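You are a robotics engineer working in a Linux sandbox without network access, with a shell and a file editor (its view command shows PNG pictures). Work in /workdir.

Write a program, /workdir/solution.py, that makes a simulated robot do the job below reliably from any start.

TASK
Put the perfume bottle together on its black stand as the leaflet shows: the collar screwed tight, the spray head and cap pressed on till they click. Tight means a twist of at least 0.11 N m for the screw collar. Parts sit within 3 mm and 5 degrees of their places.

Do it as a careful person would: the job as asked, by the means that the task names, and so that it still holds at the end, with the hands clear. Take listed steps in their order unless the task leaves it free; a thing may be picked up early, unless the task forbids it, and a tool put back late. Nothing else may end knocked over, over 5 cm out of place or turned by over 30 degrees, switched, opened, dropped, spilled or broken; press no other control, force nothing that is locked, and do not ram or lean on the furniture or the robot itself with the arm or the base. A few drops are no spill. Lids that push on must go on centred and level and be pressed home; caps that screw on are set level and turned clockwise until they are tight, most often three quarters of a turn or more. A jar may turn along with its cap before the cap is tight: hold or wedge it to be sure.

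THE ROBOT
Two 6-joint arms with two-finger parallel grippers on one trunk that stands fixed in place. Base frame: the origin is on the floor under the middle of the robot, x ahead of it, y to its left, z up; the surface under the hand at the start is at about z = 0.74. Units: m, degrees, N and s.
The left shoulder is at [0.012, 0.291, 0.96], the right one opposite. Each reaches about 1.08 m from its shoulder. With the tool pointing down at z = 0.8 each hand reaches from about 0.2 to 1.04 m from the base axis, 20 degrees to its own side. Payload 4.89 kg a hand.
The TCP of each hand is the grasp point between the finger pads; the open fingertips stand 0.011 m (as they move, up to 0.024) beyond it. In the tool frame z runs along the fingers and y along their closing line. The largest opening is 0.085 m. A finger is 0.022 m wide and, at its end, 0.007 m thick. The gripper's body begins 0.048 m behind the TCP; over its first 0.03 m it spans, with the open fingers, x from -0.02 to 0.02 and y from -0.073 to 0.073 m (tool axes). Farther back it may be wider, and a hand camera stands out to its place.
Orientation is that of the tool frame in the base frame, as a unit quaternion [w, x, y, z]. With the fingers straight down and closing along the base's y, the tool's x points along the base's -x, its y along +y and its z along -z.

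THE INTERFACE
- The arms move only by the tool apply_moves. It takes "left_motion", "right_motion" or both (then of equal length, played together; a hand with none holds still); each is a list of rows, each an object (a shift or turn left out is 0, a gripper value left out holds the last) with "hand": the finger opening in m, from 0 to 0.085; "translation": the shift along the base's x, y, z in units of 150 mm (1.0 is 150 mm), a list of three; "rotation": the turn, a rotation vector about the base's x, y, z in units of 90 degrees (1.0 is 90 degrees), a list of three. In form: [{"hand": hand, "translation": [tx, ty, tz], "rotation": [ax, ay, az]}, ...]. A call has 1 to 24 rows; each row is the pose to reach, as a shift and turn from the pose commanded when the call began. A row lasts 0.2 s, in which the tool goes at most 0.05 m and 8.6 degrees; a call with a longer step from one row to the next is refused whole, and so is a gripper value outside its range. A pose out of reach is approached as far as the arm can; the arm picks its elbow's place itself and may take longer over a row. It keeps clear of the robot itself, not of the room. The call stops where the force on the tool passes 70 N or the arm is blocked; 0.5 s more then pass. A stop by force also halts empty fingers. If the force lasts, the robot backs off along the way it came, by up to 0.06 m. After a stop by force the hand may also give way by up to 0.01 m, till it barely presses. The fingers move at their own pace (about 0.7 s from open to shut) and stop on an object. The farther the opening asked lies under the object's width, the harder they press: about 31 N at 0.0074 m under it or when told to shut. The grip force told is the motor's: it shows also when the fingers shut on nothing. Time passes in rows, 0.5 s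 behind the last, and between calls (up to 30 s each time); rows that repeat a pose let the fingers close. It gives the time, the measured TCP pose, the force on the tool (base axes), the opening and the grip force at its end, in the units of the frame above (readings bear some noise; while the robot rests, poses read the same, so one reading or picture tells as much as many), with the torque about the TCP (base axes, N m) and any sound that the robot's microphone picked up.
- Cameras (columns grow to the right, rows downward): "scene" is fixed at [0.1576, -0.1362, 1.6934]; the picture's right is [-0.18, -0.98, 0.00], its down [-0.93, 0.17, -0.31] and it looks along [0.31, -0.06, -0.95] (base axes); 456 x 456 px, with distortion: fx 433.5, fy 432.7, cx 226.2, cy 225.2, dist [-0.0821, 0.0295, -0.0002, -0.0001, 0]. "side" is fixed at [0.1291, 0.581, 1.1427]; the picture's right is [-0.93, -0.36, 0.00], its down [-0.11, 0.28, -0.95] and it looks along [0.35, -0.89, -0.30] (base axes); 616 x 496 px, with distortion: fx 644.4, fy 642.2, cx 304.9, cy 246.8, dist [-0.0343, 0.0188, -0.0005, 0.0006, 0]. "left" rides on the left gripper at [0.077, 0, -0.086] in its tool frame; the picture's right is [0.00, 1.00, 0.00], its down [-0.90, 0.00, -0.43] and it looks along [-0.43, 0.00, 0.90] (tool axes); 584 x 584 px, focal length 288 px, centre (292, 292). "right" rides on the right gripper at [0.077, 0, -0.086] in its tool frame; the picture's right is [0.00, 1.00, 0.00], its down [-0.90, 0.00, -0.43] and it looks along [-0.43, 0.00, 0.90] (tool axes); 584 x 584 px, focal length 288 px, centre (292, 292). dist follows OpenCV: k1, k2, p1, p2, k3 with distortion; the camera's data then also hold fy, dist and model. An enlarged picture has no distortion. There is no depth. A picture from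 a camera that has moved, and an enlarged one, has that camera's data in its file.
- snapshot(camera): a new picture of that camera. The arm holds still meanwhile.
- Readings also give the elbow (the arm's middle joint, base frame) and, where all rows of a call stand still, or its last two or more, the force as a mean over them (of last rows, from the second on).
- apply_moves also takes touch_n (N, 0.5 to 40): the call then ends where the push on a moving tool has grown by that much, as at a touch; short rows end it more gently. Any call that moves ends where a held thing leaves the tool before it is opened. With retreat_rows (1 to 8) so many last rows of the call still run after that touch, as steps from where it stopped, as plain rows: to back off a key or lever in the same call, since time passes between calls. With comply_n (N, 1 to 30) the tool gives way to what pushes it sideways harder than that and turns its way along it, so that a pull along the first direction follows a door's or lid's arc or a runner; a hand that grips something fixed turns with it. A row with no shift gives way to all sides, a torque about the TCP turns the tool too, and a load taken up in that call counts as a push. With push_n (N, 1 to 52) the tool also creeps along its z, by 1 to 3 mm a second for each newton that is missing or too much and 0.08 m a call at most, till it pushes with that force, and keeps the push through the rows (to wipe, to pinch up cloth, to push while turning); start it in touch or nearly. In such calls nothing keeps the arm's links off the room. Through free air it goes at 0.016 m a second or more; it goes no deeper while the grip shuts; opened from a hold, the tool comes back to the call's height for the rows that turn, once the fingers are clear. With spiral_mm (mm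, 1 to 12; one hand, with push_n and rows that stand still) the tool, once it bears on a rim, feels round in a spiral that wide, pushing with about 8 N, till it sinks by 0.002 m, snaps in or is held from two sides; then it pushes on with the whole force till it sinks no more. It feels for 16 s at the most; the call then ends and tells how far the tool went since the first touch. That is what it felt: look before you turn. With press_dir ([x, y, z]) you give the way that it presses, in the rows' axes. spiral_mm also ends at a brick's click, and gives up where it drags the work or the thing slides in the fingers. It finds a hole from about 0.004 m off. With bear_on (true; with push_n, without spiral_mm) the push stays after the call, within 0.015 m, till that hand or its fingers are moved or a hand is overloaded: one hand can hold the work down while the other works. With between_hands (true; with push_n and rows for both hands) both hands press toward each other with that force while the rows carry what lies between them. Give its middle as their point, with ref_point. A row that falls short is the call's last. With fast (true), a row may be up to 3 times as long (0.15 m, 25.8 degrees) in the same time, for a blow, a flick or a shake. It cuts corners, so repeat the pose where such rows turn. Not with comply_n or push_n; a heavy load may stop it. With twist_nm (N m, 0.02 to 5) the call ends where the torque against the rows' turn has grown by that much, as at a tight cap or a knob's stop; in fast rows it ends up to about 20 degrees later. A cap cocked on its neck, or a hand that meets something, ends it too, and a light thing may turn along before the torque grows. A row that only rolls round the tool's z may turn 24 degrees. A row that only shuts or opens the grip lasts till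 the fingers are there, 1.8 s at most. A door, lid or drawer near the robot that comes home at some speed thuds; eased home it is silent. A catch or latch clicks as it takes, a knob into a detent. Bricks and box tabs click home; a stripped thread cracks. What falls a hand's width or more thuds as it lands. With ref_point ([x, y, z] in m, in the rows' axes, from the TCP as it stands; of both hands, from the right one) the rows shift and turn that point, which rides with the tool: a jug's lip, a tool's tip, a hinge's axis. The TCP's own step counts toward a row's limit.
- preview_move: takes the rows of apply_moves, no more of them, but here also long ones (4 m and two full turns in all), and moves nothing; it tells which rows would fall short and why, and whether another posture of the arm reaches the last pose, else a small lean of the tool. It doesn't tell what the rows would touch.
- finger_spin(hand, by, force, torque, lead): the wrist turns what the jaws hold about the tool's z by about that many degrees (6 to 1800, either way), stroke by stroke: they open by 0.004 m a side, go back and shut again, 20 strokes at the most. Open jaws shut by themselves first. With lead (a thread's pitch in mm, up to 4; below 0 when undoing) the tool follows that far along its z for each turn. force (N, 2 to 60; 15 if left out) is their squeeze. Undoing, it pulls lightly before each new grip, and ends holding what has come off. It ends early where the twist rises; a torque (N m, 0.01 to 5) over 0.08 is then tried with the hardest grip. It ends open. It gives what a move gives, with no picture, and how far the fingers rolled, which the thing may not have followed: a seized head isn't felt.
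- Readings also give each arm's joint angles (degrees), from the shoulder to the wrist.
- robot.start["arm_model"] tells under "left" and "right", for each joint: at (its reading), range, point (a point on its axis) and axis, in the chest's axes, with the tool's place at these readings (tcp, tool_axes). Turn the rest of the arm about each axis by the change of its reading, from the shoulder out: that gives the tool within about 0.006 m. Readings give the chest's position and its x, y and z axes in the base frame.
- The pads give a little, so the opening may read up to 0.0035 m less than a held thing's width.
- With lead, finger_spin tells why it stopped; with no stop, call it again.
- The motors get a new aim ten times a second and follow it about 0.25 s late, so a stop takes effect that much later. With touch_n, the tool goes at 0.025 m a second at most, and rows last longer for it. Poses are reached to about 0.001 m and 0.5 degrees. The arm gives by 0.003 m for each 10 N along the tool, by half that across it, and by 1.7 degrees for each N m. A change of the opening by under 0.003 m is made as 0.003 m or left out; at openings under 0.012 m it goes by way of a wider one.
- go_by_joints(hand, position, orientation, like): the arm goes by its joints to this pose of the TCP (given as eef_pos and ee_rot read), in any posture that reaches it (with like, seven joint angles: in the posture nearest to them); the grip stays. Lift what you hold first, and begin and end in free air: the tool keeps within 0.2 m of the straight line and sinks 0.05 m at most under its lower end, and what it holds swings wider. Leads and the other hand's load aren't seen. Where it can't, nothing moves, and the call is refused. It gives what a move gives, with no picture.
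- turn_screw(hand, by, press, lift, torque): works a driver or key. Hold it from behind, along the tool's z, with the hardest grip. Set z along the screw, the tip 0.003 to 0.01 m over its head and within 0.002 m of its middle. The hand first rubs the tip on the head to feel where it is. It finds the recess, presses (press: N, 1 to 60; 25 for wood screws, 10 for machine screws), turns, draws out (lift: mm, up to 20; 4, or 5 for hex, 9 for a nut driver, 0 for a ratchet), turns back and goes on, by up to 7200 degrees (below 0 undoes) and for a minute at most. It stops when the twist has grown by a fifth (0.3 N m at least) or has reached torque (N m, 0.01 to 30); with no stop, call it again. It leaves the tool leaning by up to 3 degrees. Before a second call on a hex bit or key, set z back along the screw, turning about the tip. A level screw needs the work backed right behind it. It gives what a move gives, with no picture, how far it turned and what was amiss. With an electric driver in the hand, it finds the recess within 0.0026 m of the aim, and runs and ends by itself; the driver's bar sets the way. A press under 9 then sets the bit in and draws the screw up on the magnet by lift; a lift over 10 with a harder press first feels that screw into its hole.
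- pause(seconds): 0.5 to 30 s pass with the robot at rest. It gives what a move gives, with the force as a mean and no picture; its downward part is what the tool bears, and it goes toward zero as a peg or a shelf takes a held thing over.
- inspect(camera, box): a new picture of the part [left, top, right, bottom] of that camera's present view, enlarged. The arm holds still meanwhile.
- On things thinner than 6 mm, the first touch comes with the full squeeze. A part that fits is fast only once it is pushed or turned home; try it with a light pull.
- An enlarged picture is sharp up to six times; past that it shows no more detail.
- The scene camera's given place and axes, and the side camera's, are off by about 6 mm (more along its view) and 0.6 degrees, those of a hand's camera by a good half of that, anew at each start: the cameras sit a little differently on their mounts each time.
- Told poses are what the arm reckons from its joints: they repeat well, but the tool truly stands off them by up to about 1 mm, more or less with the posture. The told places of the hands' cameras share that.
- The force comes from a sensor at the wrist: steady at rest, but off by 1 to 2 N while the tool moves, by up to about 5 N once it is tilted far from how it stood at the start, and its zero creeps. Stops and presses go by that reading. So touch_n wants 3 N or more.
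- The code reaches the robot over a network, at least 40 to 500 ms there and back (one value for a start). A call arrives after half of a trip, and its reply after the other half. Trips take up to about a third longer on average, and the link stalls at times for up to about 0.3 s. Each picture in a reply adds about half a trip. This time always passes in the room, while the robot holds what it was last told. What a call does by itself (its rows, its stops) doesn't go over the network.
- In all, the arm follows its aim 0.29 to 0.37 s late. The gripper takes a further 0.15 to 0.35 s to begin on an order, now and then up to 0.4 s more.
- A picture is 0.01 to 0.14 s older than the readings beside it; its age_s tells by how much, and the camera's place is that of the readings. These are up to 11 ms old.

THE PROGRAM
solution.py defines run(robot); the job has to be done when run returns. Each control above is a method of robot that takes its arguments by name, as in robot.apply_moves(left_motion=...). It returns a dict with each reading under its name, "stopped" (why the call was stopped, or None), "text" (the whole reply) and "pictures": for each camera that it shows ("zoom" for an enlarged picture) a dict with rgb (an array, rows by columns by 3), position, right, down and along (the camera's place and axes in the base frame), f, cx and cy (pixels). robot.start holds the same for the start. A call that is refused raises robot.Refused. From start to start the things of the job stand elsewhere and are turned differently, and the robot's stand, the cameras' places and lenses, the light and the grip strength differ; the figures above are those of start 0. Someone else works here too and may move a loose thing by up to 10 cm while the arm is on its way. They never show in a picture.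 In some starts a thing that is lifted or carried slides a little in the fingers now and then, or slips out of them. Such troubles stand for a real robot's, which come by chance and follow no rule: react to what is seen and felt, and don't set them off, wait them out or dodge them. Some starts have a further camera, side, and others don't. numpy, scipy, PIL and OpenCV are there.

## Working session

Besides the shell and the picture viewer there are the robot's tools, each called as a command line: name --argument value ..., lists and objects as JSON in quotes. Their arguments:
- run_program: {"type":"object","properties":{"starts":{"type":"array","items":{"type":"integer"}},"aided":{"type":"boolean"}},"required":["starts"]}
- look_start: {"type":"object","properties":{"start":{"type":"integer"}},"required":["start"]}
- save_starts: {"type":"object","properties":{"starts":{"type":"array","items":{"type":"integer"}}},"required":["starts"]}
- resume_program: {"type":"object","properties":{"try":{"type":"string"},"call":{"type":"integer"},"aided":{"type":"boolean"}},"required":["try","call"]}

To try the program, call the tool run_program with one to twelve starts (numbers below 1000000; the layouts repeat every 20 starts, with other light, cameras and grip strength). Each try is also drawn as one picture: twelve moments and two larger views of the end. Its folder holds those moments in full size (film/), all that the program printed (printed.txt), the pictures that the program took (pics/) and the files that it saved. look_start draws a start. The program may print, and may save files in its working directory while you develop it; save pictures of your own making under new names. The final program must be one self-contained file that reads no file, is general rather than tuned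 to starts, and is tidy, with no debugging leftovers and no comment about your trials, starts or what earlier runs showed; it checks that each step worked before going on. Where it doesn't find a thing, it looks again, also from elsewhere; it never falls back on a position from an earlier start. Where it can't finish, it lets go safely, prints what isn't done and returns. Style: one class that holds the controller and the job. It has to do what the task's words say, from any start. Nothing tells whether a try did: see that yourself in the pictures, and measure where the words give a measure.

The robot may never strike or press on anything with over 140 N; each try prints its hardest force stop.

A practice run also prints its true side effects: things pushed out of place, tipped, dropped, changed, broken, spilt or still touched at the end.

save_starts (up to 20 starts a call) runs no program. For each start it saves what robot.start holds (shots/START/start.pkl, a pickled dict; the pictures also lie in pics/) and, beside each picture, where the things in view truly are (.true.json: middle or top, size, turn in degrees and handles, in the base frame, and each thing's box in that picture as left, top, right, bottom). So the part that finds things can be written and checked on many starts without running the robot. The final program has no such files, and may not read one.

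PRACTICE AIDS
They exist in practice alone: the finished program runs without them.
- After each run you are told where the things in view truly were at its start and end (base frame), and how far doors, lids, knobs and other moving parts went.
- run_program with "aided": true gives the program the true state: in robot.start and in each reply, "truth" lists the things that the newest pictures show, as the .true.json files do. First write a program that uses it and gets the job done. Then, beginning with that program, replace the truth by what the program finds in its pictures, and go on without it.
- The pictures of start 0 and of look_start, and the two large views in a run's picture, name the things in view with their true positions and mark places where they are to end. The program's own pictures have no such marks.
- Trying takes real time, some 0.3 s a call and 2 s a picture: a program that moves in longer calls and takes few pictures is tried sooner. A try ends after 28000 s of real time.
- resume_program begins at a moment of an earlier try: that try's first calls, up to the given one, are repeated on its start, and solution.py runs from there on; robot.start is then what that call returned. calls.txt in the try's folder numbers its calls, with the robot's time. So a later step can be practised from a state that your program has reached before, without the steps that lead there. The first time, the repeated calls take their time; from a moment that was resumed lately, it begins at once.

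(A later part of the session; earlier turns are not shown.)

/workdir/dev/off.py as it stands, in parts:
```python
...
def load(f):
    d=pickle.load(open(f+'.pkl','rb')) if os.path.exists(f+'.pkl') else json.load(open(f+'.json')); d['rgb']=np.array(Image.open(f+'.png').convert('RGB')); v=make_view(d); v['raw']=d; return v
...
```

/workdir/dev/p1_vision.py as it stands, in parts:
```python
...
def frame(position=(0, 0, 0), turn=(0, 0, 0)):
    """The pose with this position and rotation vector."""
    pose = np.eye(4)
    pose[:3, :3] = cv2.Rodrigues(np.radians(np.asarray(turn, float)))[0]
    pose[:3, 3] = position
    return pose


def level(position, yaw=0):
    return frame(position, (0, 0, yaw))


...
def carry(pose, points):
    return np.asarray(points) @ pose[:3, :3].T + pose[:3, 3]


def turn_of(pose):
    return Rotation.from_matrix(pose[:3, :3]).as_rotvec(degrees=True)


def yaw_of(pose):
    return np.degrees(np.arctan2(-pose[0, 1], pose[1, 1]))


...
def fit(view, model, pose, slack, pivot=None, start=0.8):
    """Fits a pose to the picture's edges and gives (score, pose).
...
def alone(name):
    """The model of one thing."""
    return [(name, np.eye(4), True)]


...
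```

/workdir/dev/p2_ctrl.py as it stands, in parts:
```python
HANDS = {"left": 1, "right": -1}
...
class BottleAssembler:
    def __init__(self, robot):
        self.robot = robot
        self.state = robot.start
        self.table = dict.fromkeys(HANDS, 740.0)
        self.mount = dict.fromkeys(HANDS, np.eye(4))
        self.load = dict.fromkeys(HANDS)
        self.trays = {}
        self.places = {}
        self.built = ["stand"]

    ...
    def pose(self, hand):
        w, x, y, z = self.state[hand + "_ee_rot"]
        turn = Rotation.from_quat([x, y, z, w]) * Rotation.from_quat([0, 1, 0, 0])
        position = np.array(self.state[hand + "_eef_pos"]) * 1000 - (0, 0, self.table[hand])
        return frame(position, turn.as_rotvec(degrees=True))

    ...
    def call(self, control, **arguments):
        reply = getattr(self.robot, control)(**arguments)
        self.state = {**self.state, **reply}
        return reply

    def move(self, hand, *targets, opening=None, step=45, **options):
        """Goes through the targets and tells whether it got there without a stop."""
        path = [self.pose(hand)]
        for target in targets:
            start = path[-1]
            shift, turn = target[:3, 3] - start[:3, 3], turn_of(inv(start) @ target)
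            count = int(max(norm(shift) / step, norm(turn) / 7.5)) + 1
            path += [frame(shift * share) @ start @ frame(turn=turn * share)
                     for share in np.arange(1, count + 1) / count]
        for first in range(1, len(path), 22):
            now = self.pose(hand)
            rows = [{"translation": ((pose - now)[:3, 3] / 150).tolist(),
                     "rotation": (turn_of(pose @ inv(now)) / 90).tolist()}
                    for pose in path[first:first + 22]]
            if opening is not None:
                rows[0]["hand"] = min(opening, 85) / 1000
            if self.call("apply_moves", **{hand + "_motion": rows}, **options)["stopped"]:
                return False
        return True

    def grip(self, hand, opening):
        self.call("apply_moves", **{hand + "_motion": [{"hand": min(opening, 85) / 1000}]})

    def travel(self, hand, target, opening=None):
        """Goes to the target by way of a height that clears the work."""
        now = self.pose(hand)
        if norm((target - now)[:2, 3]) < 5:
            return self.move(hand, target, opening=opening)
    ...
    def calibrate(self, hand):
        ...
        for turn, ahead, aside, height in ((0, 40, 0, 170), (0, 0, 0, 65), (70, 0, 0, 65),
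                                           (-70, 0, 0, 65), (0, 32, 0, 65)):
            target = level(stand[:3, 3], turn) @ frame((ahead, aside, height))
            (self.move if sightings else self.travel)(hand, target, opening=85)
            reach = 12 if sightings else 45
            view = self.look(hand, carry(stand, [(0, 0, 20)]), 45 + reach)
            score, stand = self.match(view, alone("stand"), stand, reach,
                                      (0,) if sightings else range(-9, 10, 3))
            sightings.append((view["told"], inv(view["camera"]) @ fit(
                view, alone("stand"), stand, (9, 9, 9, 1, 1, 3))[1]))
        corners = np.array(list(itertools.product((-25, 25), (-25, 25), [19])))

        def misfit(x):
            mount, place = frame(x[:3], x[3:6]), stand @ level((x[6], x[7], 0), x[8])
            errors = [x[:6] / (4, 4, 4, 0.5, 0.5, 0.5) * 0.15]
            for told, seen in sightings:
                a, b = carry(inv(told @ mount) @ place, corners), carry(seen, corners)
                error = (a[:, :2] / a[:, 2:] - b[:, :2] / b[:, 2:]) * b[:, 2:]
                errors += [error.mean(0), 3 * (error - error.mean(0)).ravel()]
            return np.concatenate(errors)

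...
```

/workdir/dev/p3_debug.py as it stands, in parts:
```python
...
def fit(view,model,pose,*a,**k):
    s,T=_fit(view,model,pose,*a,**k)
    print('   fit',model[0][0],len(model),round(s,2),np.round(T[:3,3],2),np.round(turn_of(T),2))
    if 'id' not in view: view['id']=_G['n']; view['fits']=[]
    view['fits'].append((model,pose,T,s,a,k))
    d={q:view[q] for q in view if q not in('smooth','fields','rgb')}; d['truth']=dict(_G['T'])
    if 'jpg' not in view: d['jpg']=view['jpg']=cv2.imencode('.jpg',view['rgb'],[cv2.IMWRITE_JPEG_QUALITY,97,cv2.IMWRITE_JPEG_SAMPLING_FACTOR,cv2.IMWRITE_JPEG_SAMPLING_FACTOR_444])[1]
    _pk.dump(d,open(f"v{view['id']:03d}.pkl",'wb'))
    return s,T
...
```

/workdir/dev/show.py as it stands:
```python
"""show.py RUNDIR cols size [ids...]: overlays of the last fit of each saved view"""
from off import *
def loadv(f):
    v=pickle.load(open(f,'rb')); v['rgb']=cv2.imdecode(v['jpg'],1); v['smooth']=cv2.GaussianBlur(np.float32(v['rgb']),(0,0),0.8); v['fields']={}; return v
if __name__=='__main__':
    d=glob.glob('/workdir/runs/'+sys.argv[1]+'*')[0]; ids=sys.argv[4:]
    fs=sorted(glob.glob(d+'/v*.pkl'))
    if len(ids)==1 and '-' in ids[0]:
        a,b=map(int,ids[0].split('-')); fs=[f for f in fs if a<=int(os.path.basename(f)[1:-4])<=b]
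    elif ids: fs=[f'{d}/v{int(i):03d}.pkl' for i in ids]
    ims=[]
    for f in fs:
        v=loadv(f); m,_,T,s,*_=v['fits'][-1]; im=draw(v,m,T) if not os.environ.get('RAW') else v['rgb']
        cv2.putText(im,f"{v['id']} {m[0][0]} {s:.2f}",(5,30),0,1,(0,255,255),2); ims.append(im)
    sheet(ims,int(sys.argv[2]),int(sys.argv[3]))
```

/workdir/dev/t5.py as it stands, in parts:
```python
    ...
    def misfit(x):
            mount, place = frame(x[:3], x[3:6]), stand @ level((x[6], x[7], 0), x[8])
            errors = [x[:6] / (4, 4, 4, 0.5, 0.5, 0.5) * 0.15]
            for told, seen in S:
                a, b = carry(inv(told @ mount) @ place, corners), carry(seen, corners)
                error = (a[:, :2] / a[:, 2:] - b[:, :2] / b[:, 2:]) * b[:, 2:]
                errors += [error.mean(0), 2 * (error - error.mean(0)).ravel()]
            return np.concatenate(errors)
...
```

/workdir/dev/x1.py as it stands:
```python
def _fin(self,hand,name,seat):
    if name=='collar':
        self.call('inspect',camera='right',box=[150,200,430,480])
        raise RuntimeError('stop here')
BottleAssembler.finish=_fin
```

```bash
cd /workdir/dev; python - <<'E'
s=open('p2_ctrl.py').read()
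a=s.index('    def move(self'); b=s.index('    def grip(self')
s=s[:a]+'''    def move(self, hand, *targets, opening=None, step=45, **options):
        """Goes through the targets and tells whether it got there without a stop."""
        path = [self.aim[hand]]
        for target in targets:
            start = path[-1]
            change = inv(start) @ target
            count = int(max(norm(change[:3, 3]) / step, norm(turn_of(change)) / 7.5)) + 1
            path += [blend(start, target, row / count) for row in range(1, count + 1)]
        for first in range(1, len(path), 22):
            start, poses = self.aim[hand], path[first:first + 22]
            rows = [{"translation": ((pose - start)[:3, 3] / 150).tolist(),
                     "rotation": (turn_of(pose @ inv(start)) / 90).tolist()} for pose in poses]
            if opening is not None:
                rows[0]["hand"] = min(opening, 85) / 1000
            stopped = self.call("apply_moves", **{hand + "_motion": rows}, **options)["stopped"]
            if stopped and list(options) == ["touch_n"]:
                line, gone = (poses[-1] - start)[:3, 3], (self.pose(hand) - start)[:3, 3]
                self.aim[hand] = blend(start, poses[-1], gone @ line / (line @ line + 1e-9))
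            elif stopped or "push_n" in options:
                self.aim[hand] = self.pose(hand)
            else:
                self.aim[hand] = blend(poses[-1], self.pose(hand), 0.15)
            if stopped:
                return False
        return True

'''+s[b:]
s=s.replace('''        self.trays = {}
''','''        self.aim = {hand: self.pose(hand) for hand in HANDS}
        self.trays = {}
''')
s=s.replace('''            sightings.append((view["told"], inv(view["camera"]) @ fit(
                view, alone("stand"), stand, (9, 9, 9, 1, 1, 3))[1]))
''','''            ray = carry(stand, (0, 0, 19)) - view["camera"][:3, 3]
            score, seen = max((fit(view, alone("stand"), frame(ray / norm(ray) * farther) @ stand,
                                   (9, 9, 9, 1, 1, 3), start=2) for farther in range(-12, 13, 3)),
                              key=lambda found: found[0])
            score, seen = fit(view, alone("stand"), seen, (9, 9, 9, 1, 1, 3))
            sightings.append((view["told"], inv(view["camera"]) @ seen))
''').replace("3 * (error - error.mean(0))","2 * (error - error.mean(0))")
open('p2_ctrl.py','w').write(s)
s=open('p1_vision.py').read()
s=s.replace('''def yaw_of(pose):''','''def blend(start, end, share):
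    change = inv(start) @ end
    return start @ frame(change[:3, 3] * share, turn_of(change) * share)


def yaw_of(pose):''')
open('p1_vision.py','w').write(s)
s=open('p3_debug.py').read()
s=s.replace("    print('   fit'","    if k.get('start')==2: return s,T\n    print('   fit'")
open('p3_debug.py','w').write(s)
E
cat p1_vision.py p2_ctrl.py p3_debug.py x1.py > ../solution.py; cd ..; python -c "import solution"
```

```text
(no output)
```

run_program --starts '[0]' --aided true

```text
start 0: the program ran to its end; ended at 219 s after 141 calls; force stops 0; side effects: scent collar is still touched; picture: runs/009_start0/film.png
truly, at the start (base frame, m): perfume stand middle [0.501, -0.118, 0.75], turned -111.0 degrees; glass flask middle [0.484, 0.107, 0.788], turned -98.0 degrees; lacquer sleeve middle [0.561, 0.096, 0.774], turned -98.0 degrees; square shoulder plate middle [0.509, -0.331, 0.756], turned -104.0 degrees; neck seal middle [0.471, 0.013, 0.752], turned -98.0 degrees; pump with its dip tube middle [0.548, 0.002, 0.801], turned -98.0 degrees; neck band middle [0.408, -0.401, 0.747], turned -104.0 degrees; screw collar middle [0.432, -0.299, 0.754], turned -104.0 degrees; spray head middle [0.419, -0.352, 0.75], turned -104.0 degrees; round perfume cap middle [0.488, -0.414, 0.764], turned -104.0 degrees; bottle tray middle [0.516, 0.057, 0.787], turned -98.0 degrees; perfume leaflet middle [0.723, -0.124, 0.873], turned -90.0 degrees; trim tray middle [0.461, -0.358, 0.747], turned -104.0 degrees
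truly, at the end (base frame, m): perfume stand middle [0.501, -0.118, 0.75], turned -111.0 degrees; glass flask middle [0.501, -0.118, 0.793], turned -112.0 degrees; lacquer sleeve middle [0.502, -0.118, 0.79], turned -111.0 degrees; square shoulder plate middle [0.502, -0.118, 0.822], turned -112.0 degrees; neck seal middle [0.501, -0.118, 0.837], turned -112.0 degrees; pump with its dip tube middle [0.502, -0.118, 0.809], turned -112.0 degrees; neck band middle [0.408, -0.401, 0.747], turned -104.0 degrees; screw collar middle [0.502, -0.118, 0.844], turned -112.0 degrees; spray head middle [0.419, -0.352, 0.75], turned -104.0 degrees; round perfume cap middle [0.488, -0.414, 0.764], turned -104.0 degrees; bottle tray middle [0.516, 0.057, 0.787], turned -98.0 degrees; perfume leaflet middle [0.723, -0.124, 0.873], turned -90.0 degrees; trim tray middle [0.461, -0.358, 0.747], turned -104.0 degrees
0.5, -0.2, 0.4] M [0.0, -0.08, 0.01] o 24.9 30.7  
held [  0.04   0.24 -28.2 ] [-0.11 -0.01  0.23]
#134 apply r n1 t209.0 [ 432.3 -299.5   42. ] [  0.1  -0.1 -14.5] F [-0.2, -0.3, -0.2] M [0.03, -0.03, 0.0] o 24.9 30.9  
      TRUE collar (432, -299, 14, 33, -104, 0)
      err [-0.31 -0.28  0.18] [ 0.1  -0.13 -0.23]
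#135 apply r n9 t211.6 [ 531.4 -129.6  163.4] [  0.1   0.  -21.7] F [-0.1, -0.2, 0.3] M [0.0, -0.03, 0.02] o 24.9 31.2  
      TRUE collar (531, -129, 135, 155, -111, 0)
      err [0.28 0.02 0.2 ] [ 0.12 -0.04 -0.24]
#136 inspect right
      TRUE collar (531, -129, 135, 155, -112, 0)
   fit collar 1 0.77 [ 530.91 -129.08  135.64] [  0.22   0.52 -21.68]
held [ -0.63   0.25 -27.76] [ 0.    0.52 -0.  ] 0.7690265995987999
#137 inspect right
   fit stand 6 0.59 [ 502.26 -118.31   -0.  ] [ -0.01  -0.   -21.71]
   fit pump 6 0.77 [ 502.22 -118.3    18.  ] [ -0.01  -0.   -21.71]
#138 apply r n2 t213.1 [ 502.  -118.6  156.7] [  0.1  -0.6 -21.8] F [0.1, 0.1, 0.2] M [-0.03, 0.0, 0.01] o 24.9 30.7  
      TRUE collar (502, -118, 129, 148, -112, 0)
      err [-0.48  0.07 -0.06] [ 0.21 -0.1  -0.07]
#139 apply r n2 t214.2 [ 503.1 -119.   150.6] [  0.1  -0.6 -21.8] F [0.0, -0.1, 0.3] M [-0.01, -0.01, 0.02] o 24.9 30.9  
      TRUE collar (503, -119, 122, 142, -112, 0)
      err [ 0.62 -0.33 -0.16] [ 0.21 -0.1  -0.07]
#140 apply r n20 t218.4 [ 502.3 -118.5  121.9] [  0.1  -0.6 -21.8] F [-0.4, -0.1, -1.1] M [-0.01, -0.07, 0.01] o 24.9 30.3 {'touch_n': 6} stopped in row 18 (right hand): the force on the tool changed by as much as was asked; the commanded pose now lies on the row's line, as far along as the tool got
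      TRUE flask (501, -118, 8, 97, -112, 1)
      TRUE sleeve (502, -118, 20, 80, -111, 0)
      TRUE plate (502, -118, 76, 88, -112, 1)
      TRUE seal (501, -118, 91, 102, -112, 1)
      TRUE pump (502, -118, 18, 120, -112, 1)
      TRUE collar (502, -118, 94, 113, -112, 1)
seated collar [-0.18  0.17  6.14]
#141 inspect right
Traceback (most recent call last):
  File "solution.py", line 639, in run
    try: _run(robot)
         ~~~~^^^^^^^
  File "solution.py", line 589, in run
    BottleAssembler(robot).assemble()
    ~~~~~~~~~~~~~~~~~~~~~~~~~~~~~~~^^
  File "solution.py", line 585, in assemble
    self.put(hand, name)
    ~~~~~~~~^^^^^^^^^^^^
  File "solution.py", line 565, in put
    self.finish(hand, name, seat)
    ~~~~~~~~~~~^^^^^^^^^^^^^^^^^^
  File "solution.py", line 644, in _fin
    raise RuntimeError('stop here')
RuntimeError: stop here
```

```bash
cd /workdir/dev; ./lg 009 0 999 | grep -E "calib|touch |fit|held|seated|err|TRUE (stand)" | cut -c1-100 | tr '\n' ';' | sed 's/; fit/\nfit/g'; python show.py 009 8 250
```

```text
 TRUE stand (501, -118, 0, 20, -111, 0)
fit tray 1 0.68 [503.04 61.83 -0. ] [ 0. -0. -97.69]
fit tray 1 0.7 [ 445.56 -346.05 0. ] [ -0. -0. -104.25]
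fit stand 1 0.85 [ 489.54 -110.32 0. ] [ -0. 0. -21.31]; err [ 0.06 0.42 -0.2 ] [-0.11 0. 0. ]; err [-0.24 0.02 -0.3 ] [0. 0. 0.]
fit stand 1 0.58 [ 501.9 -112.6 -0. ] [ 0. 0. -21.2]
fit stand 1 0.78 [ 502.37 -112.71 -2.86] [ 0.33 -0.37 -21.35]; err [ 0.1 -0.3 -0.2] [0. 0. 0.]
fit stand 1 0.48 [ 499.15 -112.02 -0. ] [ 0. 0. -21.38]
fit stand 1 0.7 [ 501.63 -112.99 -3.55] [ 0.38 -0.12 -21.3 ]; err [ 0.25 0.22 -0.3 ] [0.09 0.07 0.05]
fit stand 1 0.5 [ 494.68 -118.01 -0. ] [ -0. 0. -21.37]
fit stand 1 0.74 [ 496.45 -115.84 -3.69] [ 0.92 -0.09 -21.25]; err [-0.08 0.51 -0.3 ] [-0.07 -0.09 -0.05]
fit stand 1 0.6 [ 504.88 -113.97 -0. ] [ 0. 0. -21.18]
fit stand 1 0.81 [ 506.04 -116.23 -2.96] [ -0.02 -0.48 -21.33]; err [ 0.22 0.17 -0.2 ] [-0.11 0.11 0.11]
fit stand 1 0.49 [ 499.78 -113.43 -0. ] [ 0. 0. -21.21]
fit stand 1 0.78 [ 501.74 -112.84 -3.6 ] [ -0.08 -0.34 -21.34];calib right [-4.76 2.44 -3.15 0.43 -0.12 -0.07 3.06 -3.75 -0.11] [[ 0.11 -0.13 0.06 0.19 -0.19 0.03 ; err [ 0.52 -0.27 -0.7 ] [-0.11 0.02 -0.11];touch 0.04285714285711961 [-0.4, -0.2, 0.8]; err [ 0.42 -0.17 -0.4 ] [-0.11 0.02 -0.11]; err [-0.18 0.63 0. ] [ 0.23 0.11 -0.23]; err [ 0.12 -0.07 0.2 ] [0. 0.11 0. ]
fit stand 1 0.53 [ 503.26 -117.71 -0. ] [ 0. 0. -20.93]
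fit stand 1 0.77 [ 503.64 -117.59 -3.29] [ 0.41 -0.15 -21.56]; err [-0.76 0.11 -0.2 ] [0. 0.11 0. ]
fit stand 1 0.43 [ 501.36 -117.22 -0. ] [ 0. 0. -21.59]
fit stand 1 0.68 [ 503.66 -118.19 -3.3 ] [ 0.16 0.21 -21.59]; err [-0.26 -0.08 -0.3 ] [0.09 0.07 0.21]
fit stand 1 0.46 [ 499.96 -117.6 -0. ] [ 0. 0. -21.62]
fit stand 1 0.67 [ 501.84 -115.2 -3.56] [ -0.06 0.18 -21.6 ]; err [ 0.54 0.6 -0.3 ] [-0.03 0.16 -0.05]
fit stand 1 0.51 [ 500.98 -117.3 -0. ] [ 0. 0. -21.61]
fit stand 1 0.78 [ 501.76 -119.8 -3.07] [ 0.15 -0.14 -21.65]; err [-0.58 0.2 0. ] [0. 0.23 0.23]
fit stand 1 0.47 [ 501.73 -118.25 -0. ] [ 0. 0. -21.63]
fit stand 1 0.7 [ 503.51 -117.67 -3.21] [ -0.04 0.01 -21.69];calib left [ 0.29 -0.98 -4.07 -0.04 -0.04 -0.12 -0.87 0.3 0.1 ] [[ 0.08 -0.08 0.07 -0.02 0.04 0.08 -; err [ 0.07 -0.34 0.4 ] [ 0.02 0.11 -0.14];touch -0.19999999999997797 [0.5, -0.4, 0.3]; err [-0.23 -0.04 0.2 ] [-0.09 0.13 -0.03]; err [-0.44 0.17 0.2 ] [-0.11 -0.23 0. ]
fit flask 1 0.68 [484.45 106.68 4. ] [-0. 0. -8.33]; err [ 0.25 -0.08 0.4 ] [-0.13 -0.22 -0.05]
fit flask 1 0.71 [484.52 106.91 4. ] [-0. 0. -8.17]; err [ 0.18 -0.01 -0.5 ] [ 0.02 0.23 -0.21]; err [-0.62 0.09 -0.15] [ 0.02 0.23 -0.21];held [ 0.46 0. -65.1 ] [-0.02 0.23 0.21]; err [ 0.08 -0.31 0.35] [-0.13 -0.22 -0.21]; err [-0.42 0.14 0.2 ] [-0.07 0.01 0.11]
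fit flask 1 0.75 [ 530.1 -129.11 35.28] [ -0.09 0.01 -21.3 ];held [ 0.14 0.12 -65.02] [-0.02 0.23 0.13] 0.747560525499092
fit stand 1 0.62 [ 501.4 -117.77 -0. ] [ 0. 0. -21.59]
fit stand 1 0.62 [ 501.4 -117.77 -0. ] [ 0. 0. -21.59]; err [-0.07 0.26 0.28] [-0.07 0.13 0.29]; err [ 0.23 -0.04 -0.32] [-0.09 0.02 0.29];seated flask [0.13 0.26 0.08]; err [-0.1 0. -0.4] [-0. 0. -0.]; err [-0.14 -0.23 0.1 ] [0.11 0.11 0.11]
fit sleeve 1 0.81 [561.5 95.33 4. ] [-0. 0. -8.05]; err [ 0.2 -0.23 0.3 ] [0.24 0.1 0.03]
fit sleeve 1 0.74 [561.49 95.97 4. ] [-0. 0. -8.32]; err [ 0.31 0.33 -0.2 ] [ 0.12 0.1 -0.17]; err [ 0.61 0.23 -0.31] [ 0.12 0.1 -0.17];held [ -0.37 -0.3 -51.8 ] [-0.11 -0.12 0.17]; err [-0.39 0.53 -0.11] [ 0.12 -0.01 -0.17]; err [-0.21 0.12 0.1 ] [-0.11 0.13 0.16]
fit sleeve 1 0.64 [ 531.16 -129.74 111.9 ] [ -0.57 0.14 -21.44];held [ 0.01 -0.08 -52. ] [-0.43 -0.17 -0.01] 0.6375384338980022
fit stand 2 0.64 [ 501.6 -117.69 -0. ] [ -0. 0. -21.57]
fit flask 2 0.75 [ 501.6 -117.66 8. ] [ -0. 0. -21.63]; err [ 0.07 -0.31 0.2 ] [-0.08 0.15 0.3 ]; err [-0.13 -0.31 0.1 ] [-0.16 -0.29 -0.17];seated sleeve [ 0.37 -0.11 -0.3 ]; err [-0.1 -0.1 -0.1] [ 0. -0. 0.]; err [ 0.3 0.19 -0.3 ] [ 0.23 -0.23 0. ]; err [-0.36 0.35 0.4 ] [ 0.11 0.23 -0.23]
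fit plate 1 0.68 [ 508.86 -330.99 11. ] [ -0. 0. -13.34]; err [-0.06 0.29 0.5 ] [ 0.03 0.23 -0.1 ]
fit plate 1 0.67 [ 508.69 -330.68 11. ] [ 0. 0. -14.14]; err [ 0.11 -0.12 0.5 ] [ 0.01 0.11 -0.22]; err [-0.09 -0.12 0.29] [ 0.03 0.23 -0.22];held [ 0.24 0.17 -23. ] [ 0.03 -0.23 0.22]; err [-0.19 -0.12 -0.51] [ 0.03 0.23 -0.11]; err [ 0.07 0.3 -0.1 ] [ 0.19 -0.03 0.01]
fit plate 1 0.79 [ 531.56 -129.1 111.93] [ 0.33 0.82 -21.41];held [ 0.35 0.02 -22.97] [-0.01 0.59 0.15] 0.789769873082441
fit stand 3 0.66 [ 502.08 -118.17 -0. ] [ -0.01 0. -21.54]
fit flask 3 0.83 [ 502.07 -118.17 8. ] [ -0.01 0. -21.52]; err [-0.52 -0.02 -0.16] [ 0.3 -0.17 0.11]; err [-0.22 0.08 -0.06] [ 0.3 -0.17 0.11];seated plate [-0.02 0.18 0.64]; err [-0.1 0.1 -0.2] [ 0. 0. -0.]; err [-0.28 -0.13 0. ] [ 0.23 -0.11 -0.34]; err [ 0.66 -0.03 -0.2 ] [ 0.34 -0.11 -0.11]
fit seal 1 0.76 [471.02 12.9 7. ] [ 0. -0. -7.69]; err [-0.22 -0.5 0.1 ] [ 0.22 -0.13 -0.1 ]
fit seal 1 0.83 [471.03 12.97 7. ] [ 0. 0. -7.69]; err [0.47 0.03 0. ] [ 0.22 -0.13 -0.1 ]; err [-0.83 0.13 -0.05] [ 0.22 -0.13 -0.1 ];held [ 0.69 -0.16 -31.2 ] [-0.24 0.1 0.1 ]; err [ 0.27 -0.07 -0.75] [ 0.22 -0.13 -0.1 ]; err [-0.26 -0.17 -0.3 ] [ 0.11 -0.16 -0.02]
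fit seal 1 0.72 [ 531.7 -129.94 111.66] [ 0.07 -0.3 -21.56];held [ 0.69 0.08 -31.24] [-0.03 -0.08 0. ] 0.7171086456938769
fit stand 4 0.46 [ 501.72 -117.6 -0. ] [ -0.01 0. -20.98]
fit flask 4 0.76 [ 501.4 -117.72 8. ] [ -0.01 0. -20.98]; err [ 0.14 -0.33 0.16] [ 0.06 -0.09 0.01]; err [ 0.34 -0.53 0.26] [ 0.06 -0.09 0.01];seated seal [ 0.24 -0.33 -0.34]; err [0. 0.1 0.4] [ 0. -0. 0.]; err [ 0.06 0.67 -0.1 ] [ 0. 0.11 -0.11]
fit pump 2 0.31 [466.77 28.73 10. ] [-0. 0. -7.69]; err [-0.37 -0.23 0. ] [0.13 0.22 0.24]
fit pump 2 0.03 [461.99 31.06 10. ] [-0. 0. -7.69]; err [-0.54 0.67 -0.3 ] [-0.11 -0.11 -0.11]
fit pump 2 0.61 [548.08 1.79 10. ] [ 0. -0. -7.69]; err [-0.08 -0.39 -0.4 ] [-0.13 -0.22 0.24]
fit pump 2 0.57 [548.26 1.96 10. ] [-0. 0. -7.69]; err [-0.16 -0.36 0.3 ] [-0.12 -0.11 0.24]; err [ 0.34 -0.46 0.59] [-0.12 -0.11 0.24];held [ -0.52 0.53 -112.9 ] [ 0.11 0.12 -0.24]; err [-0.36 0.04 -0.11] [-0.12 -0.11 0.24]; err [ 0.03 -0.06 0.1 ] [0.18 0.2 0.01]
fit pump 1 0.68 [ 531.48 -128.37 116.91] [ 0.32 0.07 -20.98];held [ -0.43 0.44 -113.1 ] [ 0.2 -0.01 -0. ] 0.68418137745173
fit stand 5 0.52 [ 501.36 -117.95 -0. ] [ -0.01 0. -21.44]
fit seal 5 0.85 [ 501.4 -117.95 91. ] [ -0.01 0. -21.44]; err [-0.11 0.33 -0.2 ] [-0.01 0.07 0.01]; err [-0.11 0.33 -0.1 ] [-0.12 0.09 0.01];seated pump [ 0.19 -0.17 -0.4 ]; err [ 0.2 0. -0.2] [-0.11 0.02 -0. ]; err [-0.36 -0.25 -0.1 ] [-0.11 -0.11 -0.11]; err [-0.36 0.85 0.8 ] [ 0.11 0. -0.34]
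fit collar 1 0.78 [ 432.5 -299.11 4. ] [ -0. -0. -14.25]; err [-0.6 -0.19 0.2 ] [ 0.11 -0.01 -0.23]
fit collar 1 0.73 [ 432.61 -299.22 4. ] [ -0. -0. -14.25]; err [-0.01 -0.28 0.2 ] [ 0.11 -0.01 -0.23]; err [-0.11 -0.28 0.28] [ 0.11 -0.01 -0.23];held [ 0.04 0.24 -28.2 ] [-0.11 -0.01 0.23]; err [-0.31 -0.28 0.18] [ 0.1 -0.13 -0.23]; err [0.28 0.02 0.2 ] [ 0.12 -0.04 -0.24]
fit collar 1 0.77 [ 530.91 -129.08 135.64] [ 0.22 0.52 -21.68];held [ -0.63 0.25 -27.76] [ 0. 0.52 -0. ] 0.7690265995987999
fit stand 6 0.59 [ 502.26 -118.31 -0. ] [ -0.01 -0. -21.71]
fit pump 6 0.77 [ 502.22 -118.3 18. ] [ -0.01 -0. -21.71]; err [-0.48 0.07 -0.06] [ 0.21 -0.1 -0.07]; err [ 0.62 -0.33 -0.16] [ 0.21 -0.1 -0.07];seated collar [-0.18 0.17 6.14];
```

View /tmp/a.png

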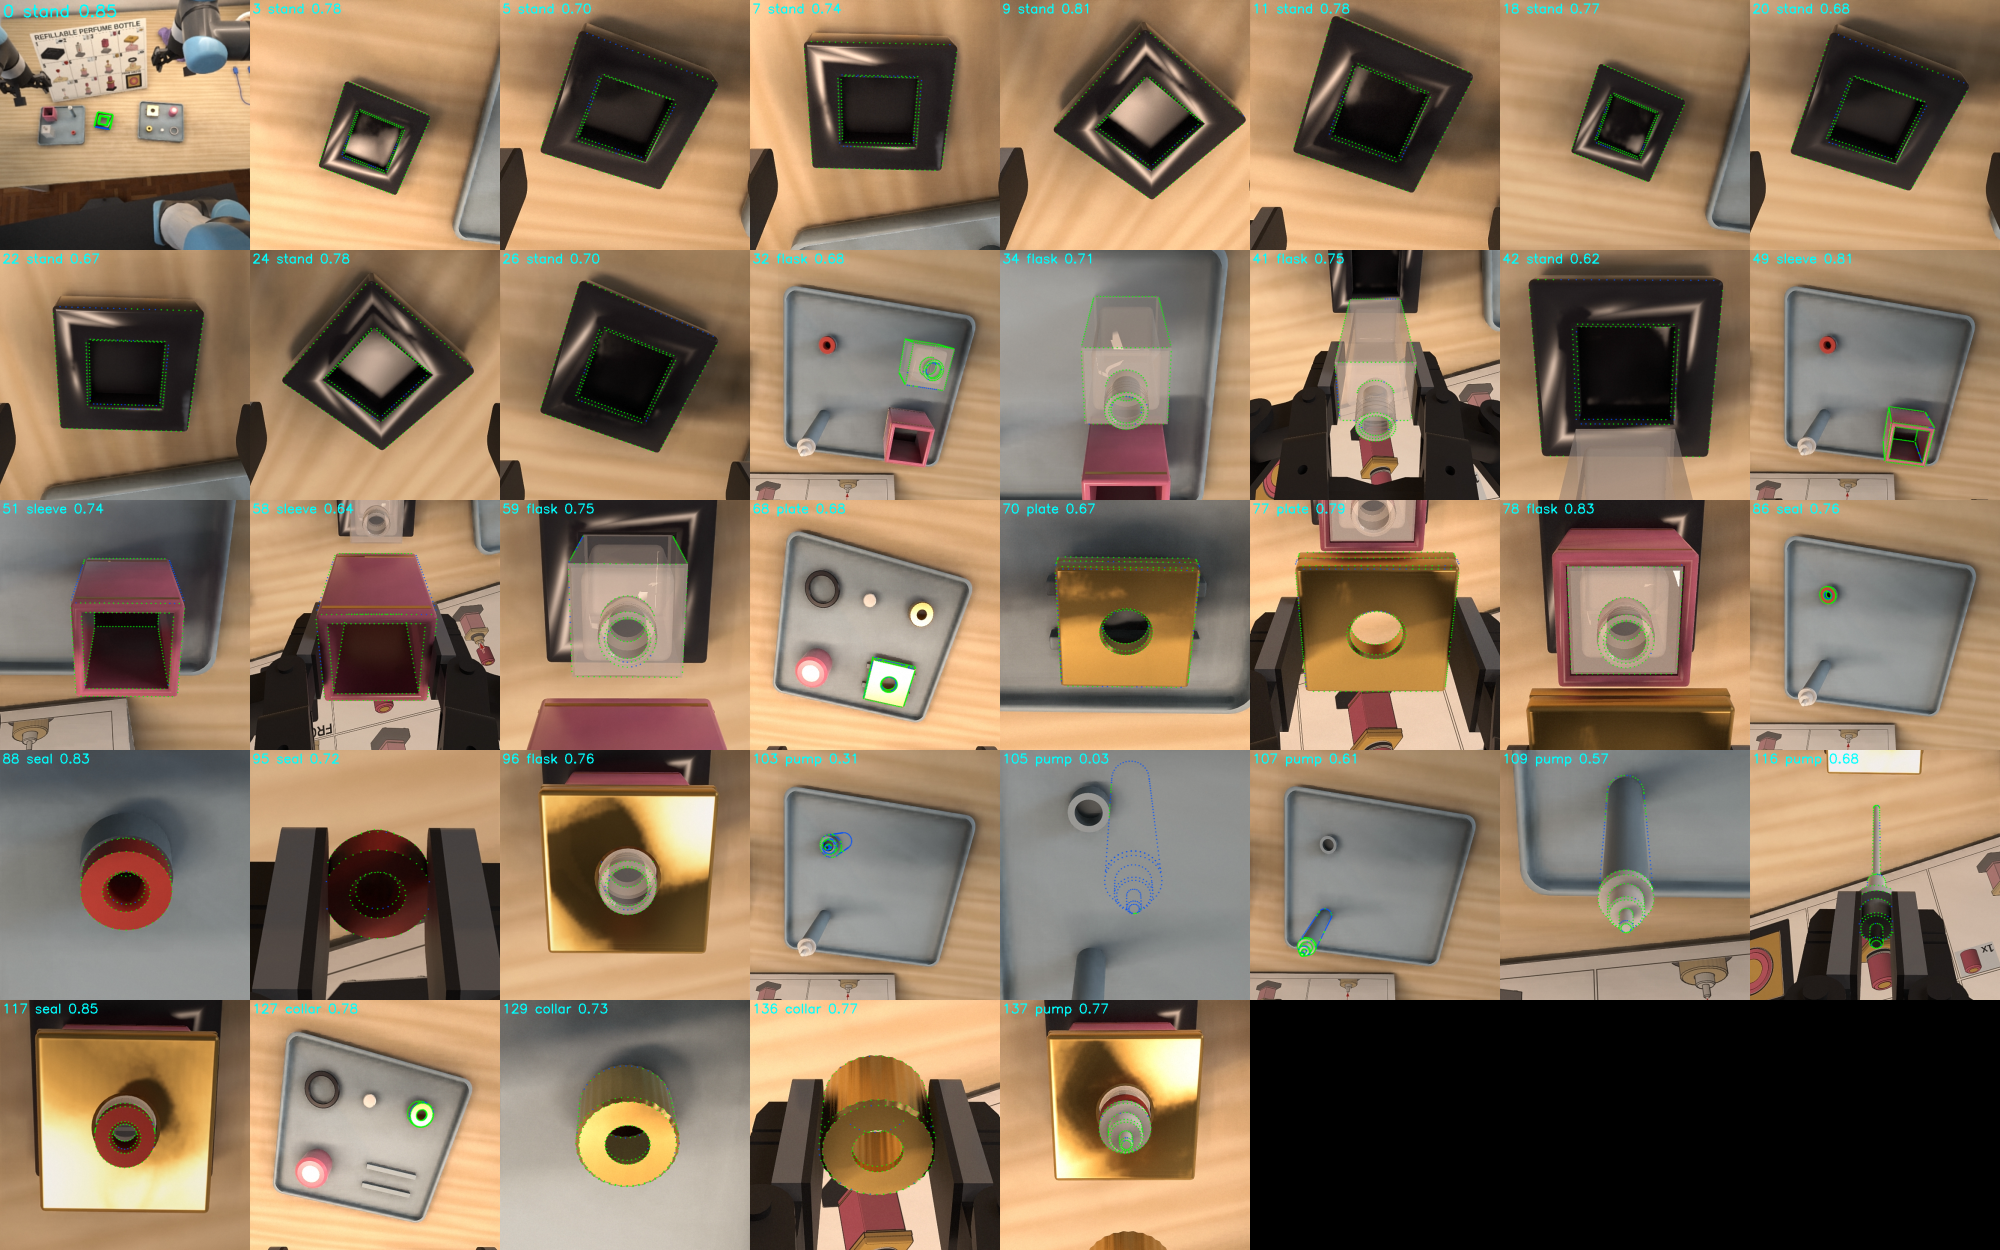

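```bash
cd /workdir/dev; tail -4 ../runs/009_start0/calls.txt | cut -c1-200; cat > x2.py <<'E'
def _asm(self):
    h='right'
    self.load[h]=None
    for k in range(5):
        rows=[dict(rotation=[0,0,-(i+1)*5/90]) for i in range(6)]
        r=self.call('apply_moves',right_motion=rows,push_n=8,twist_nm=0.15)
        if r['stopped']: break
    self.call('pause',seconds=1)
    for k in range(2):
        r=self.call('finger_spin',hand=h,by=360,force=30,torque=0.16,lead=3)
        print(r['text'])
BottleAssembler.assemble=_asm
E
cat p1_vision.py p2_ctrl.py p3_debug.py x2.py > ../solution.py
```

```text
138 213.1 s apply_moves
139 214.2 s apply_moves
140 218.4 s apply_moves
141 218.4 s inspect
```

resume_program --try "009_start0" --call 140 --aided true

```text
start 0: the program ran to its end; ended at 300 s after 8 calls; force stops 0; side effects: none; picture: runs/010_start0/film.png
truly, at the start (base frame, m): perfume stand middle [0.501, -0.118, 0.75], turned -111.0 degrees; glass flask middle [0.484, 0.107, 0.788], turned -98.0 degrees; lacquer sleeve middle [0.561, 0.096, 0.774], turned -98.0 degrees; square shoulder plate middle [0.509, -0.331, 0.756], turned -104.0 degrees; neck seal middle [0.471, 0.013, 0.752], turned -98.0 degrees; pump with its dip tube middle [0.548, 0.002, 0.801], turned -98.0 degrees; neck band middle [0.408, -0.401, 0.747], turned -104.0 degrees; screw collar middle [0.432, -0.299, 0.754], turned -104.0 degrees; spray head middle [0.419, -0.352, 0.75], turned -104.0 degrees; round perfume cap middle [0.488, -0.414, 0.764], turned -104.0 degrees; bottle tray middle [0.516, 0.057, 0.787], turned -98.0 degrees; perfume leaflet middle [0.723, -0.124, 0.873], turned -90.0 degrees; trim tray middle [0.461, -0.358, 0.747], turned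 -104.0 degrees
truly, at the end (base frame, m): perfume stand middle [0.501, -0.118, 0.75], turned -111.0 degrees; glass flask middle [0.501, -0.118, 0.792], turned -112.0 degrees; lacquer sleeve middle [0.502, -0.118, 0.79], turned -112.0 degrees; square shoulder plate middle [0.502, -0.118, 0.822], turned -111.0 degrees; neck seal middle [0.501, -0.118, 0.836], turned -111.0 degrees; pump with its dip tube middle [0.501, -0.118, 0.809], turned -111.0 degrees; neck band middle [0.408, -0.401, 0.747], turned -104.0 degrees; screw collar middle [0.501, -0.118, 0.839], turned 114.0 degrees; spray head middle [0.419, -0.352, 0.75], turned -104.0 degrees; round perfume cap middle [0.488, -0.414, 0.764], turned -104.0 degrees; bottle tray middle [0.516, 0.057, 0.787], turned -98.0 degrees; perfume leaflet middle [0.723, -0.124, 0.873], turned -90.0 degrees; trim tray middle [0.461, -0.358, 0.747], turned -104.0 degrees
 (503, -118, 91, 102, -111, 1)
      TRUE collar (503, -118, 93, 113, 114, 1)
#7 finge r n0 t268.9 [ 502.7 -118.5  118.8] [-1.   0.2 24. ] F [-0.3, -0.4, 0.1] M [0.03, -0.06, 0.01] o 38.0 0.3 {'by': 360, 'force': 30, 'torque': 0.16, 'lead': 3} fingers rolled: 360.0 | strokes: 4
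      TRUE flask (501, -118, 8, 97, -111, 0)
      TRUE plate (502, -119, 76, 87, -112, 0)
      TRUE seal (501, -118, 91, 102, -111, 0)
      TRUE pump (501, -118, 18, 120, -111, 0)
      TRUE collar (501, -118, 91, 110, 114, 0)
t: 268.9
left_eef_pos: [0.4513, 0.2222, 0.9897]
left_ee_rot: [0.001, 0.001, 1.0, 0.0]
left_force: [0.6, 0.4, 0.5]
left_mean force: [0.54, 0.35, 0.45]
left_moment: [-0.06, 0.1, -0.03]
left_opening: 0.0203
left_gripper_force: 0.1
left_joint angles: [9.0, -6.0, 0.0, 118.7, 112.8, 90.0, 8.9]
left_elbow: [0.015, 0.4201, 1.3829]
right_eef_pos: [0.5027, -0.1185, 0.8588]
right_ee_rot: [-0.002, -0.208, 0.978, -0.009]
right_force: [-0.3, -0.4, 0.1]
right_mean force: [-0.46, -0.23, 0.15]
right_moment: [0.03, -0.06, 0.01]
right_opening: 0.038
right_gripper_force: 0.3
right_joint angles: [20.2, 17.9, 0.0, 114.2, 131.8, 91.0, -3.8]
right_elbow: [0.1801, -0.3681, 1.3639]
chest position: [-0.0002, -0.0001, 0.9601]
chest axes: [[1.0, 0.0, 0.0], [0.0, 1.0, 0.0], [0.0, 0.0, 1.0]]
fingers rolled: 360.0
strokes: 4
#8 finge r n0 t299.9 [ 501.7 -117.7  117. ] [-1.4 -0.1 24.4] F [-0.1, -0.1, 0.1] M [0.01, -0.04, 0.01] o 38.0 0.0 {'by': 360, 'force': 30, 'torque': 0.16, 'lead': 3} fingers rolled: 360.0 | strokes: 4
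      TRUE flask (501, -118, 8, 97, -112, 0)
      TRUE sleeve (502, -118, 20, 80, -112, 0)
      TRUE plate (502, -118, 76, 87, -111, 0)
      TRUE collar (501, -118, 89, 108, 114, 0)
t: 299.9
left_eef_pos: [0.4513, 0.2222, 0.9897]
left_ee_rot: [0.001, 0.001, 1.0, 0.0]
left_force: [0.6, 0.1, 0.8]
left_mean force: [0.42, 0.29, 0.51]
left_moment: [-0.02, 0.1, -0.02]
left_opening: 0.0203
left_gripper_force: 0.1
left_joint angles: [9.0, -6.0, 0.0, 118.7, 112.8, 90.0, 8.9]
left_elbow: [0.015, 0.4201, 1.3829]
right_eef_pos: [0.5017, -0.1177, 0.857]
right_ee_rot: [0.001, -0.211, 0.977, -0.012]
right_force: [-0.1, -0.1, 0.1]
right_mean force: [-0.66, 0.0, 0.31]
right_moment: [0.01, -0.04, 0.01]
right_opening: 0.038
right_gripper_force: 0.0
right_joint angles: [20.6, 18.0, 0.0, 114.5, 132.3, 91.4, -3.8]
right_elbow: [0.1809, -0.3669, 1.364]
chest position: [-0.0002, -0.0001, 0.9601]
chest axes: [[1.0, 0.0, 0.0], [0.0, 1.0, 0.0], [0.0, 0.0, 1.0]]
fingers rolled: 360.0
strokes: 4
```

```bash
cd /workdir/dev; ./lg 010 0 999 600
```

```text
 TRUE stand (501, -118, 0, 20, -111, 0)
 TRUE flask (501, -118, 8, 97, -112, 1)
 TRUE sleeve (502, -118, 20, 80, -111, 0)
 TRUE plate (502, -118, 76, 88, -112, 1)
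 TRUE seal (501, -118, 91, 102, -112, 1)
 TRUE pump (502, -118, 18, 120, -112, 1)
 TRUE band (408, -401, 4, 11, -104, 0)
 TRUE collar (502, -118, 94, 113, -112, 1)
 TRUE head (419, -352, 4, 17, -104, 0)
 TRUE cap (488, -414, 4, 44, -104, 0)
 TRUE tray_l (516, 57, 0, 94, -98, 0)
 TRUE leaflet (723, -124, 0, 265, -90, 0)
 TRUE tray_r (461, -358, 0, 14, -104, 0)
#1 apply r n6 t220.3 [ 502.1 -118.2 121.5] [ -0.6 -0.6 -51.6] F [-2.6, -0.9, 7.4] M [-0.03, -0.05, 0.03] o 24.9 30.7 {'push_n': 8, 'twist_nm': 0.15} 
 TRUE flask (502, -118, 8, 97, -112, 0)
 TRUE plate (502, -118, 76, 88, -112, 0)
 TRUE pump (502, -117, 18, 120, -112, 1)
 TRUE collar (502, -118, 93, 113, -141, 0)
#2 apply r n6 t222.3 [ 502.2 -118.2 120.9] [ -0.6 -0.2 -81.6] F [-2.1, -0.5, 7.9] M [-0.01, 0.01, 0.02] o 24.9 30.7 {'push_n': 8, 'twist_nm': 0.15} 
 TRUE seal (502, -118, 91, 102, -112, 1)
 TRUE collar (502, -118, 93, 113, -171, 0)
#3 apply r n6 t224.2 [ 502.2 -118.2 120.8] [ -0.9 -0.3 -111.6] F [-3.2, -0.3, 5.6] M [-0.03, 0.13, 0.02] o 24.9 30.5 {'push_n': 8, 'twist_nm': 0.15} 
 TRUE flask (502, -118, 8, 97, -111, 1)
 TRUE plate (502, -118, 76, 88, -111, 0)
 TRUE seal (502, -118, 91, 102, -111, 1)
 TRUE collar (502, -118, 93, 113, 159, 1)
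#4 apply r n6 t226.2 [ 501.8 -118.2 120.6] [ -0.7 -0.1 -141.5] F [-2.2, 0.9, 7.9] M [0.08, 0.13, 0.03] o 24.9 30.5 {'push_n': 8, 'twist_nm': 0.15} 
 TRUE flask (502, -118, 8, 97, -111, 0)
 TRUE sleeve (502, -118, 20, 80, -112, 0)
 TRUE collar (502, -118, 93, 112, 129, 0)
#5 apply r n6 t227.5 [ 502.4 -118.5 120.6] [ -1.3 0.3 -155.8] F [-3.3, 1.1, 7.4] M [0.1, 0.07, 0.02] o 24.9 30.8 {'push_n': 8, 'twist_nm': 0.15} right hand out of reach, approached as far as the arm can: row 3 (row 3: joint 6 at its end (1 is at the shoulder); short by 0.0 m and 0.0 degrees)
 TRUE flask (502, -118, 8, 97, -111, 1)
 TRUE sleeve (502, -118, 20, 80, -111, 0)
 TRUE plate (502, -118, 76, 88, -111, 1)
 TRUE pump (502, -118, 18, 120, -112, 1)
 TRUE collar (503, -118, 93, 113, 115, 1)
#6 pause r n0 t229.1 [ 502.9 -118.8 121.1] [ -1.3 0.6 -155.8] F [-3.0, 1.6, 7.8] M [0.14, 0.17, 0.02] o 24.9 30.9 {'seconds': 1} 
 TRUE flask (502, -118, 8, 98, -111, 1)
 TRUE plate (503, -118, 76, 88, -111, 1)
 TRUE seal (503, -118, 91, 102, -111, 1)
 TRUE collar (503, -118, 93, 113, 114, 1)
#7 finge r n0 t268.9 [ 502.7 -118.5 118.8] [-1. 0.2 24. ] F [-0.3, -0.4, 0.1] M [0.03, -0.06, 0.01] o 38.0 0.3 {'by': 360, 'force': 30, 'torque': 0.16, 'lead': 3} fingers rolled: 360.0 | strokes: 4
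 TRUE flask (501, -118, 8, 97, -111, 0)
 TRUE plate (502, -119, 76, 87, -112, 0)
 TRUE seal (501, -118, 91, 102, -111, 0)
 TRUE pump (501, -118, 18, 120, -111, 0)
 TRUE collar (501, -118, 91, 110, 114, 0)
t: 268.9
left_eef_pos: [0.4513, 0.2222, 0.9897]
left_ee_rot: [0.001, 0.001, 1.0, 0.0]
left_force: [0.6, 0.4, 0.5]
left_mean force: [0.54, 0.35, 0.45]
left_moment: [-0.06, 0.1, -0.03]
left_opening: 0.0203
left_gripper_force: 0.1
left_joint angles: [9.0, -6.0, 0.0, 118.7, 112.8, 90.0, 8.9]
left_elbow: [0.015, 0.4201, 1.3829]
right_eef_pos: [0.5027, -0.1185, 0.8588]
right_ee_rot: [-0.002, -0.208, 0.978, -0.009]
right_force: [-0.3, -0.4, 0.1]
right_mean force: [-0.46, -0.23, 0.15]
right_moment: [0.03, -0.06, 0.01]
right_opening: 0.038
right_gripper_force: 0.3
right_joint angles: [20.2, 17.9, 0.0, 114.2, 131.8, 91.0, -3.8]
right_elbow: [0.1801, -0.3681, 1.3639]
chest position: [-0.0002, -0.0001, 0.9601]
chest axes: [[1.0, 0.0, 0.0], [0.0, 1.0, 0.0], [0.0, 0.0, 1.0]]
fingers rolled: 360.0
strokes: 4
#8 finge r n0 t299.9 [ 501.7 -117.7 117. ] [-1.4 -0.1 24.4] F [-0.1, -0.1, 0.1] M [0.01, -0.04, 0.01] o 38.0 0.0 {'by': 360, 'force': 30, 'torque': 0.16, 'lead': 3} fingers rolled: 360.0 | strokes: 4
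 TRUE flask (501, -118, 8, 97, -112, 0)
 TRUE sleeve (502, -118, 20, 80, -112, 0)
 TRUE plate (502, -118, 76, 87, -111, 0)
 TRUE collar (501, -118, 89, 108, 114, 0)
t: 299.9
left_eef_pos: [0.4513, 0.2222, 0.9897]
left_ee_rot: [0.001, 0.001, 1.0, 0.0]
left_force: [0.6, 0.1, 0.8]
left_mean force: [0.42, 0.29, 0.51]
left_moment: [-0.02, 0.1, -0.02]
left_opening: 0.0203
left_gripper_force: 0.1
left_joint angles: [9.0, -6.0, 0.0, 118.7, 112.8, 90.0, 8.9]
left_elbow: [0.015, 0.4201, 1.3829]
right_eef_pos: [0.5017, -0.1177, 0.857]
right_ee_rot: [0.001, -0.211, 0.977, -0.012]
right_force: [-0.1, -0.1, 0.1]
right_mean force: [-0.66, 0.0, 0.31]
right_moment: [0.01, -0.04, 0.01]
right_opening: 0.038
right_gripper_force: 0.0
right_joint angles: [20.6, 18.0, 0.0, 114.5, 132.3, 91.4, -3.8]
right_elbow: [0.1809, -0.3669, 1.364]
chest position: [-0.0002, -0.0001, 0.9601]
chest axes: [[1.0, 0.0, 0.0], [0.0, 1.0, 0.0], [0.0, 0.0, 1.0]]
fingers rolled: 360.0
strokes: 4
```

```bash
cd /workdir/dev; tail -3 ../runs/010_start0/calls.txt; cat > x2.py <<'E'
def _asm(self):
    h='right'
    self.move(h,level((502.0,-118.3,117.3),100))
    self.grip(h,0)
    for k in range(24):
        rows=[dict(rotation=[0,0,-(i+1)*2.5/90]) for i in range(4)]
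        r=self.call('apply_moves',right_motion=rows,push_n=20,twist_nm=0.2)
        if r['stopped'] or r['right_moment'][2]>0.3: break
    self.call('pause',seconds=1)
BottleAssembler.assemble=_asm
E
cat p1_vision.py p2_ctrl.py p3_debug.py x2.py > ../solution.py
```

```text
146 229.1 s pause
147 268.9 s finger_spin
148 299.9 s finger_spin
```

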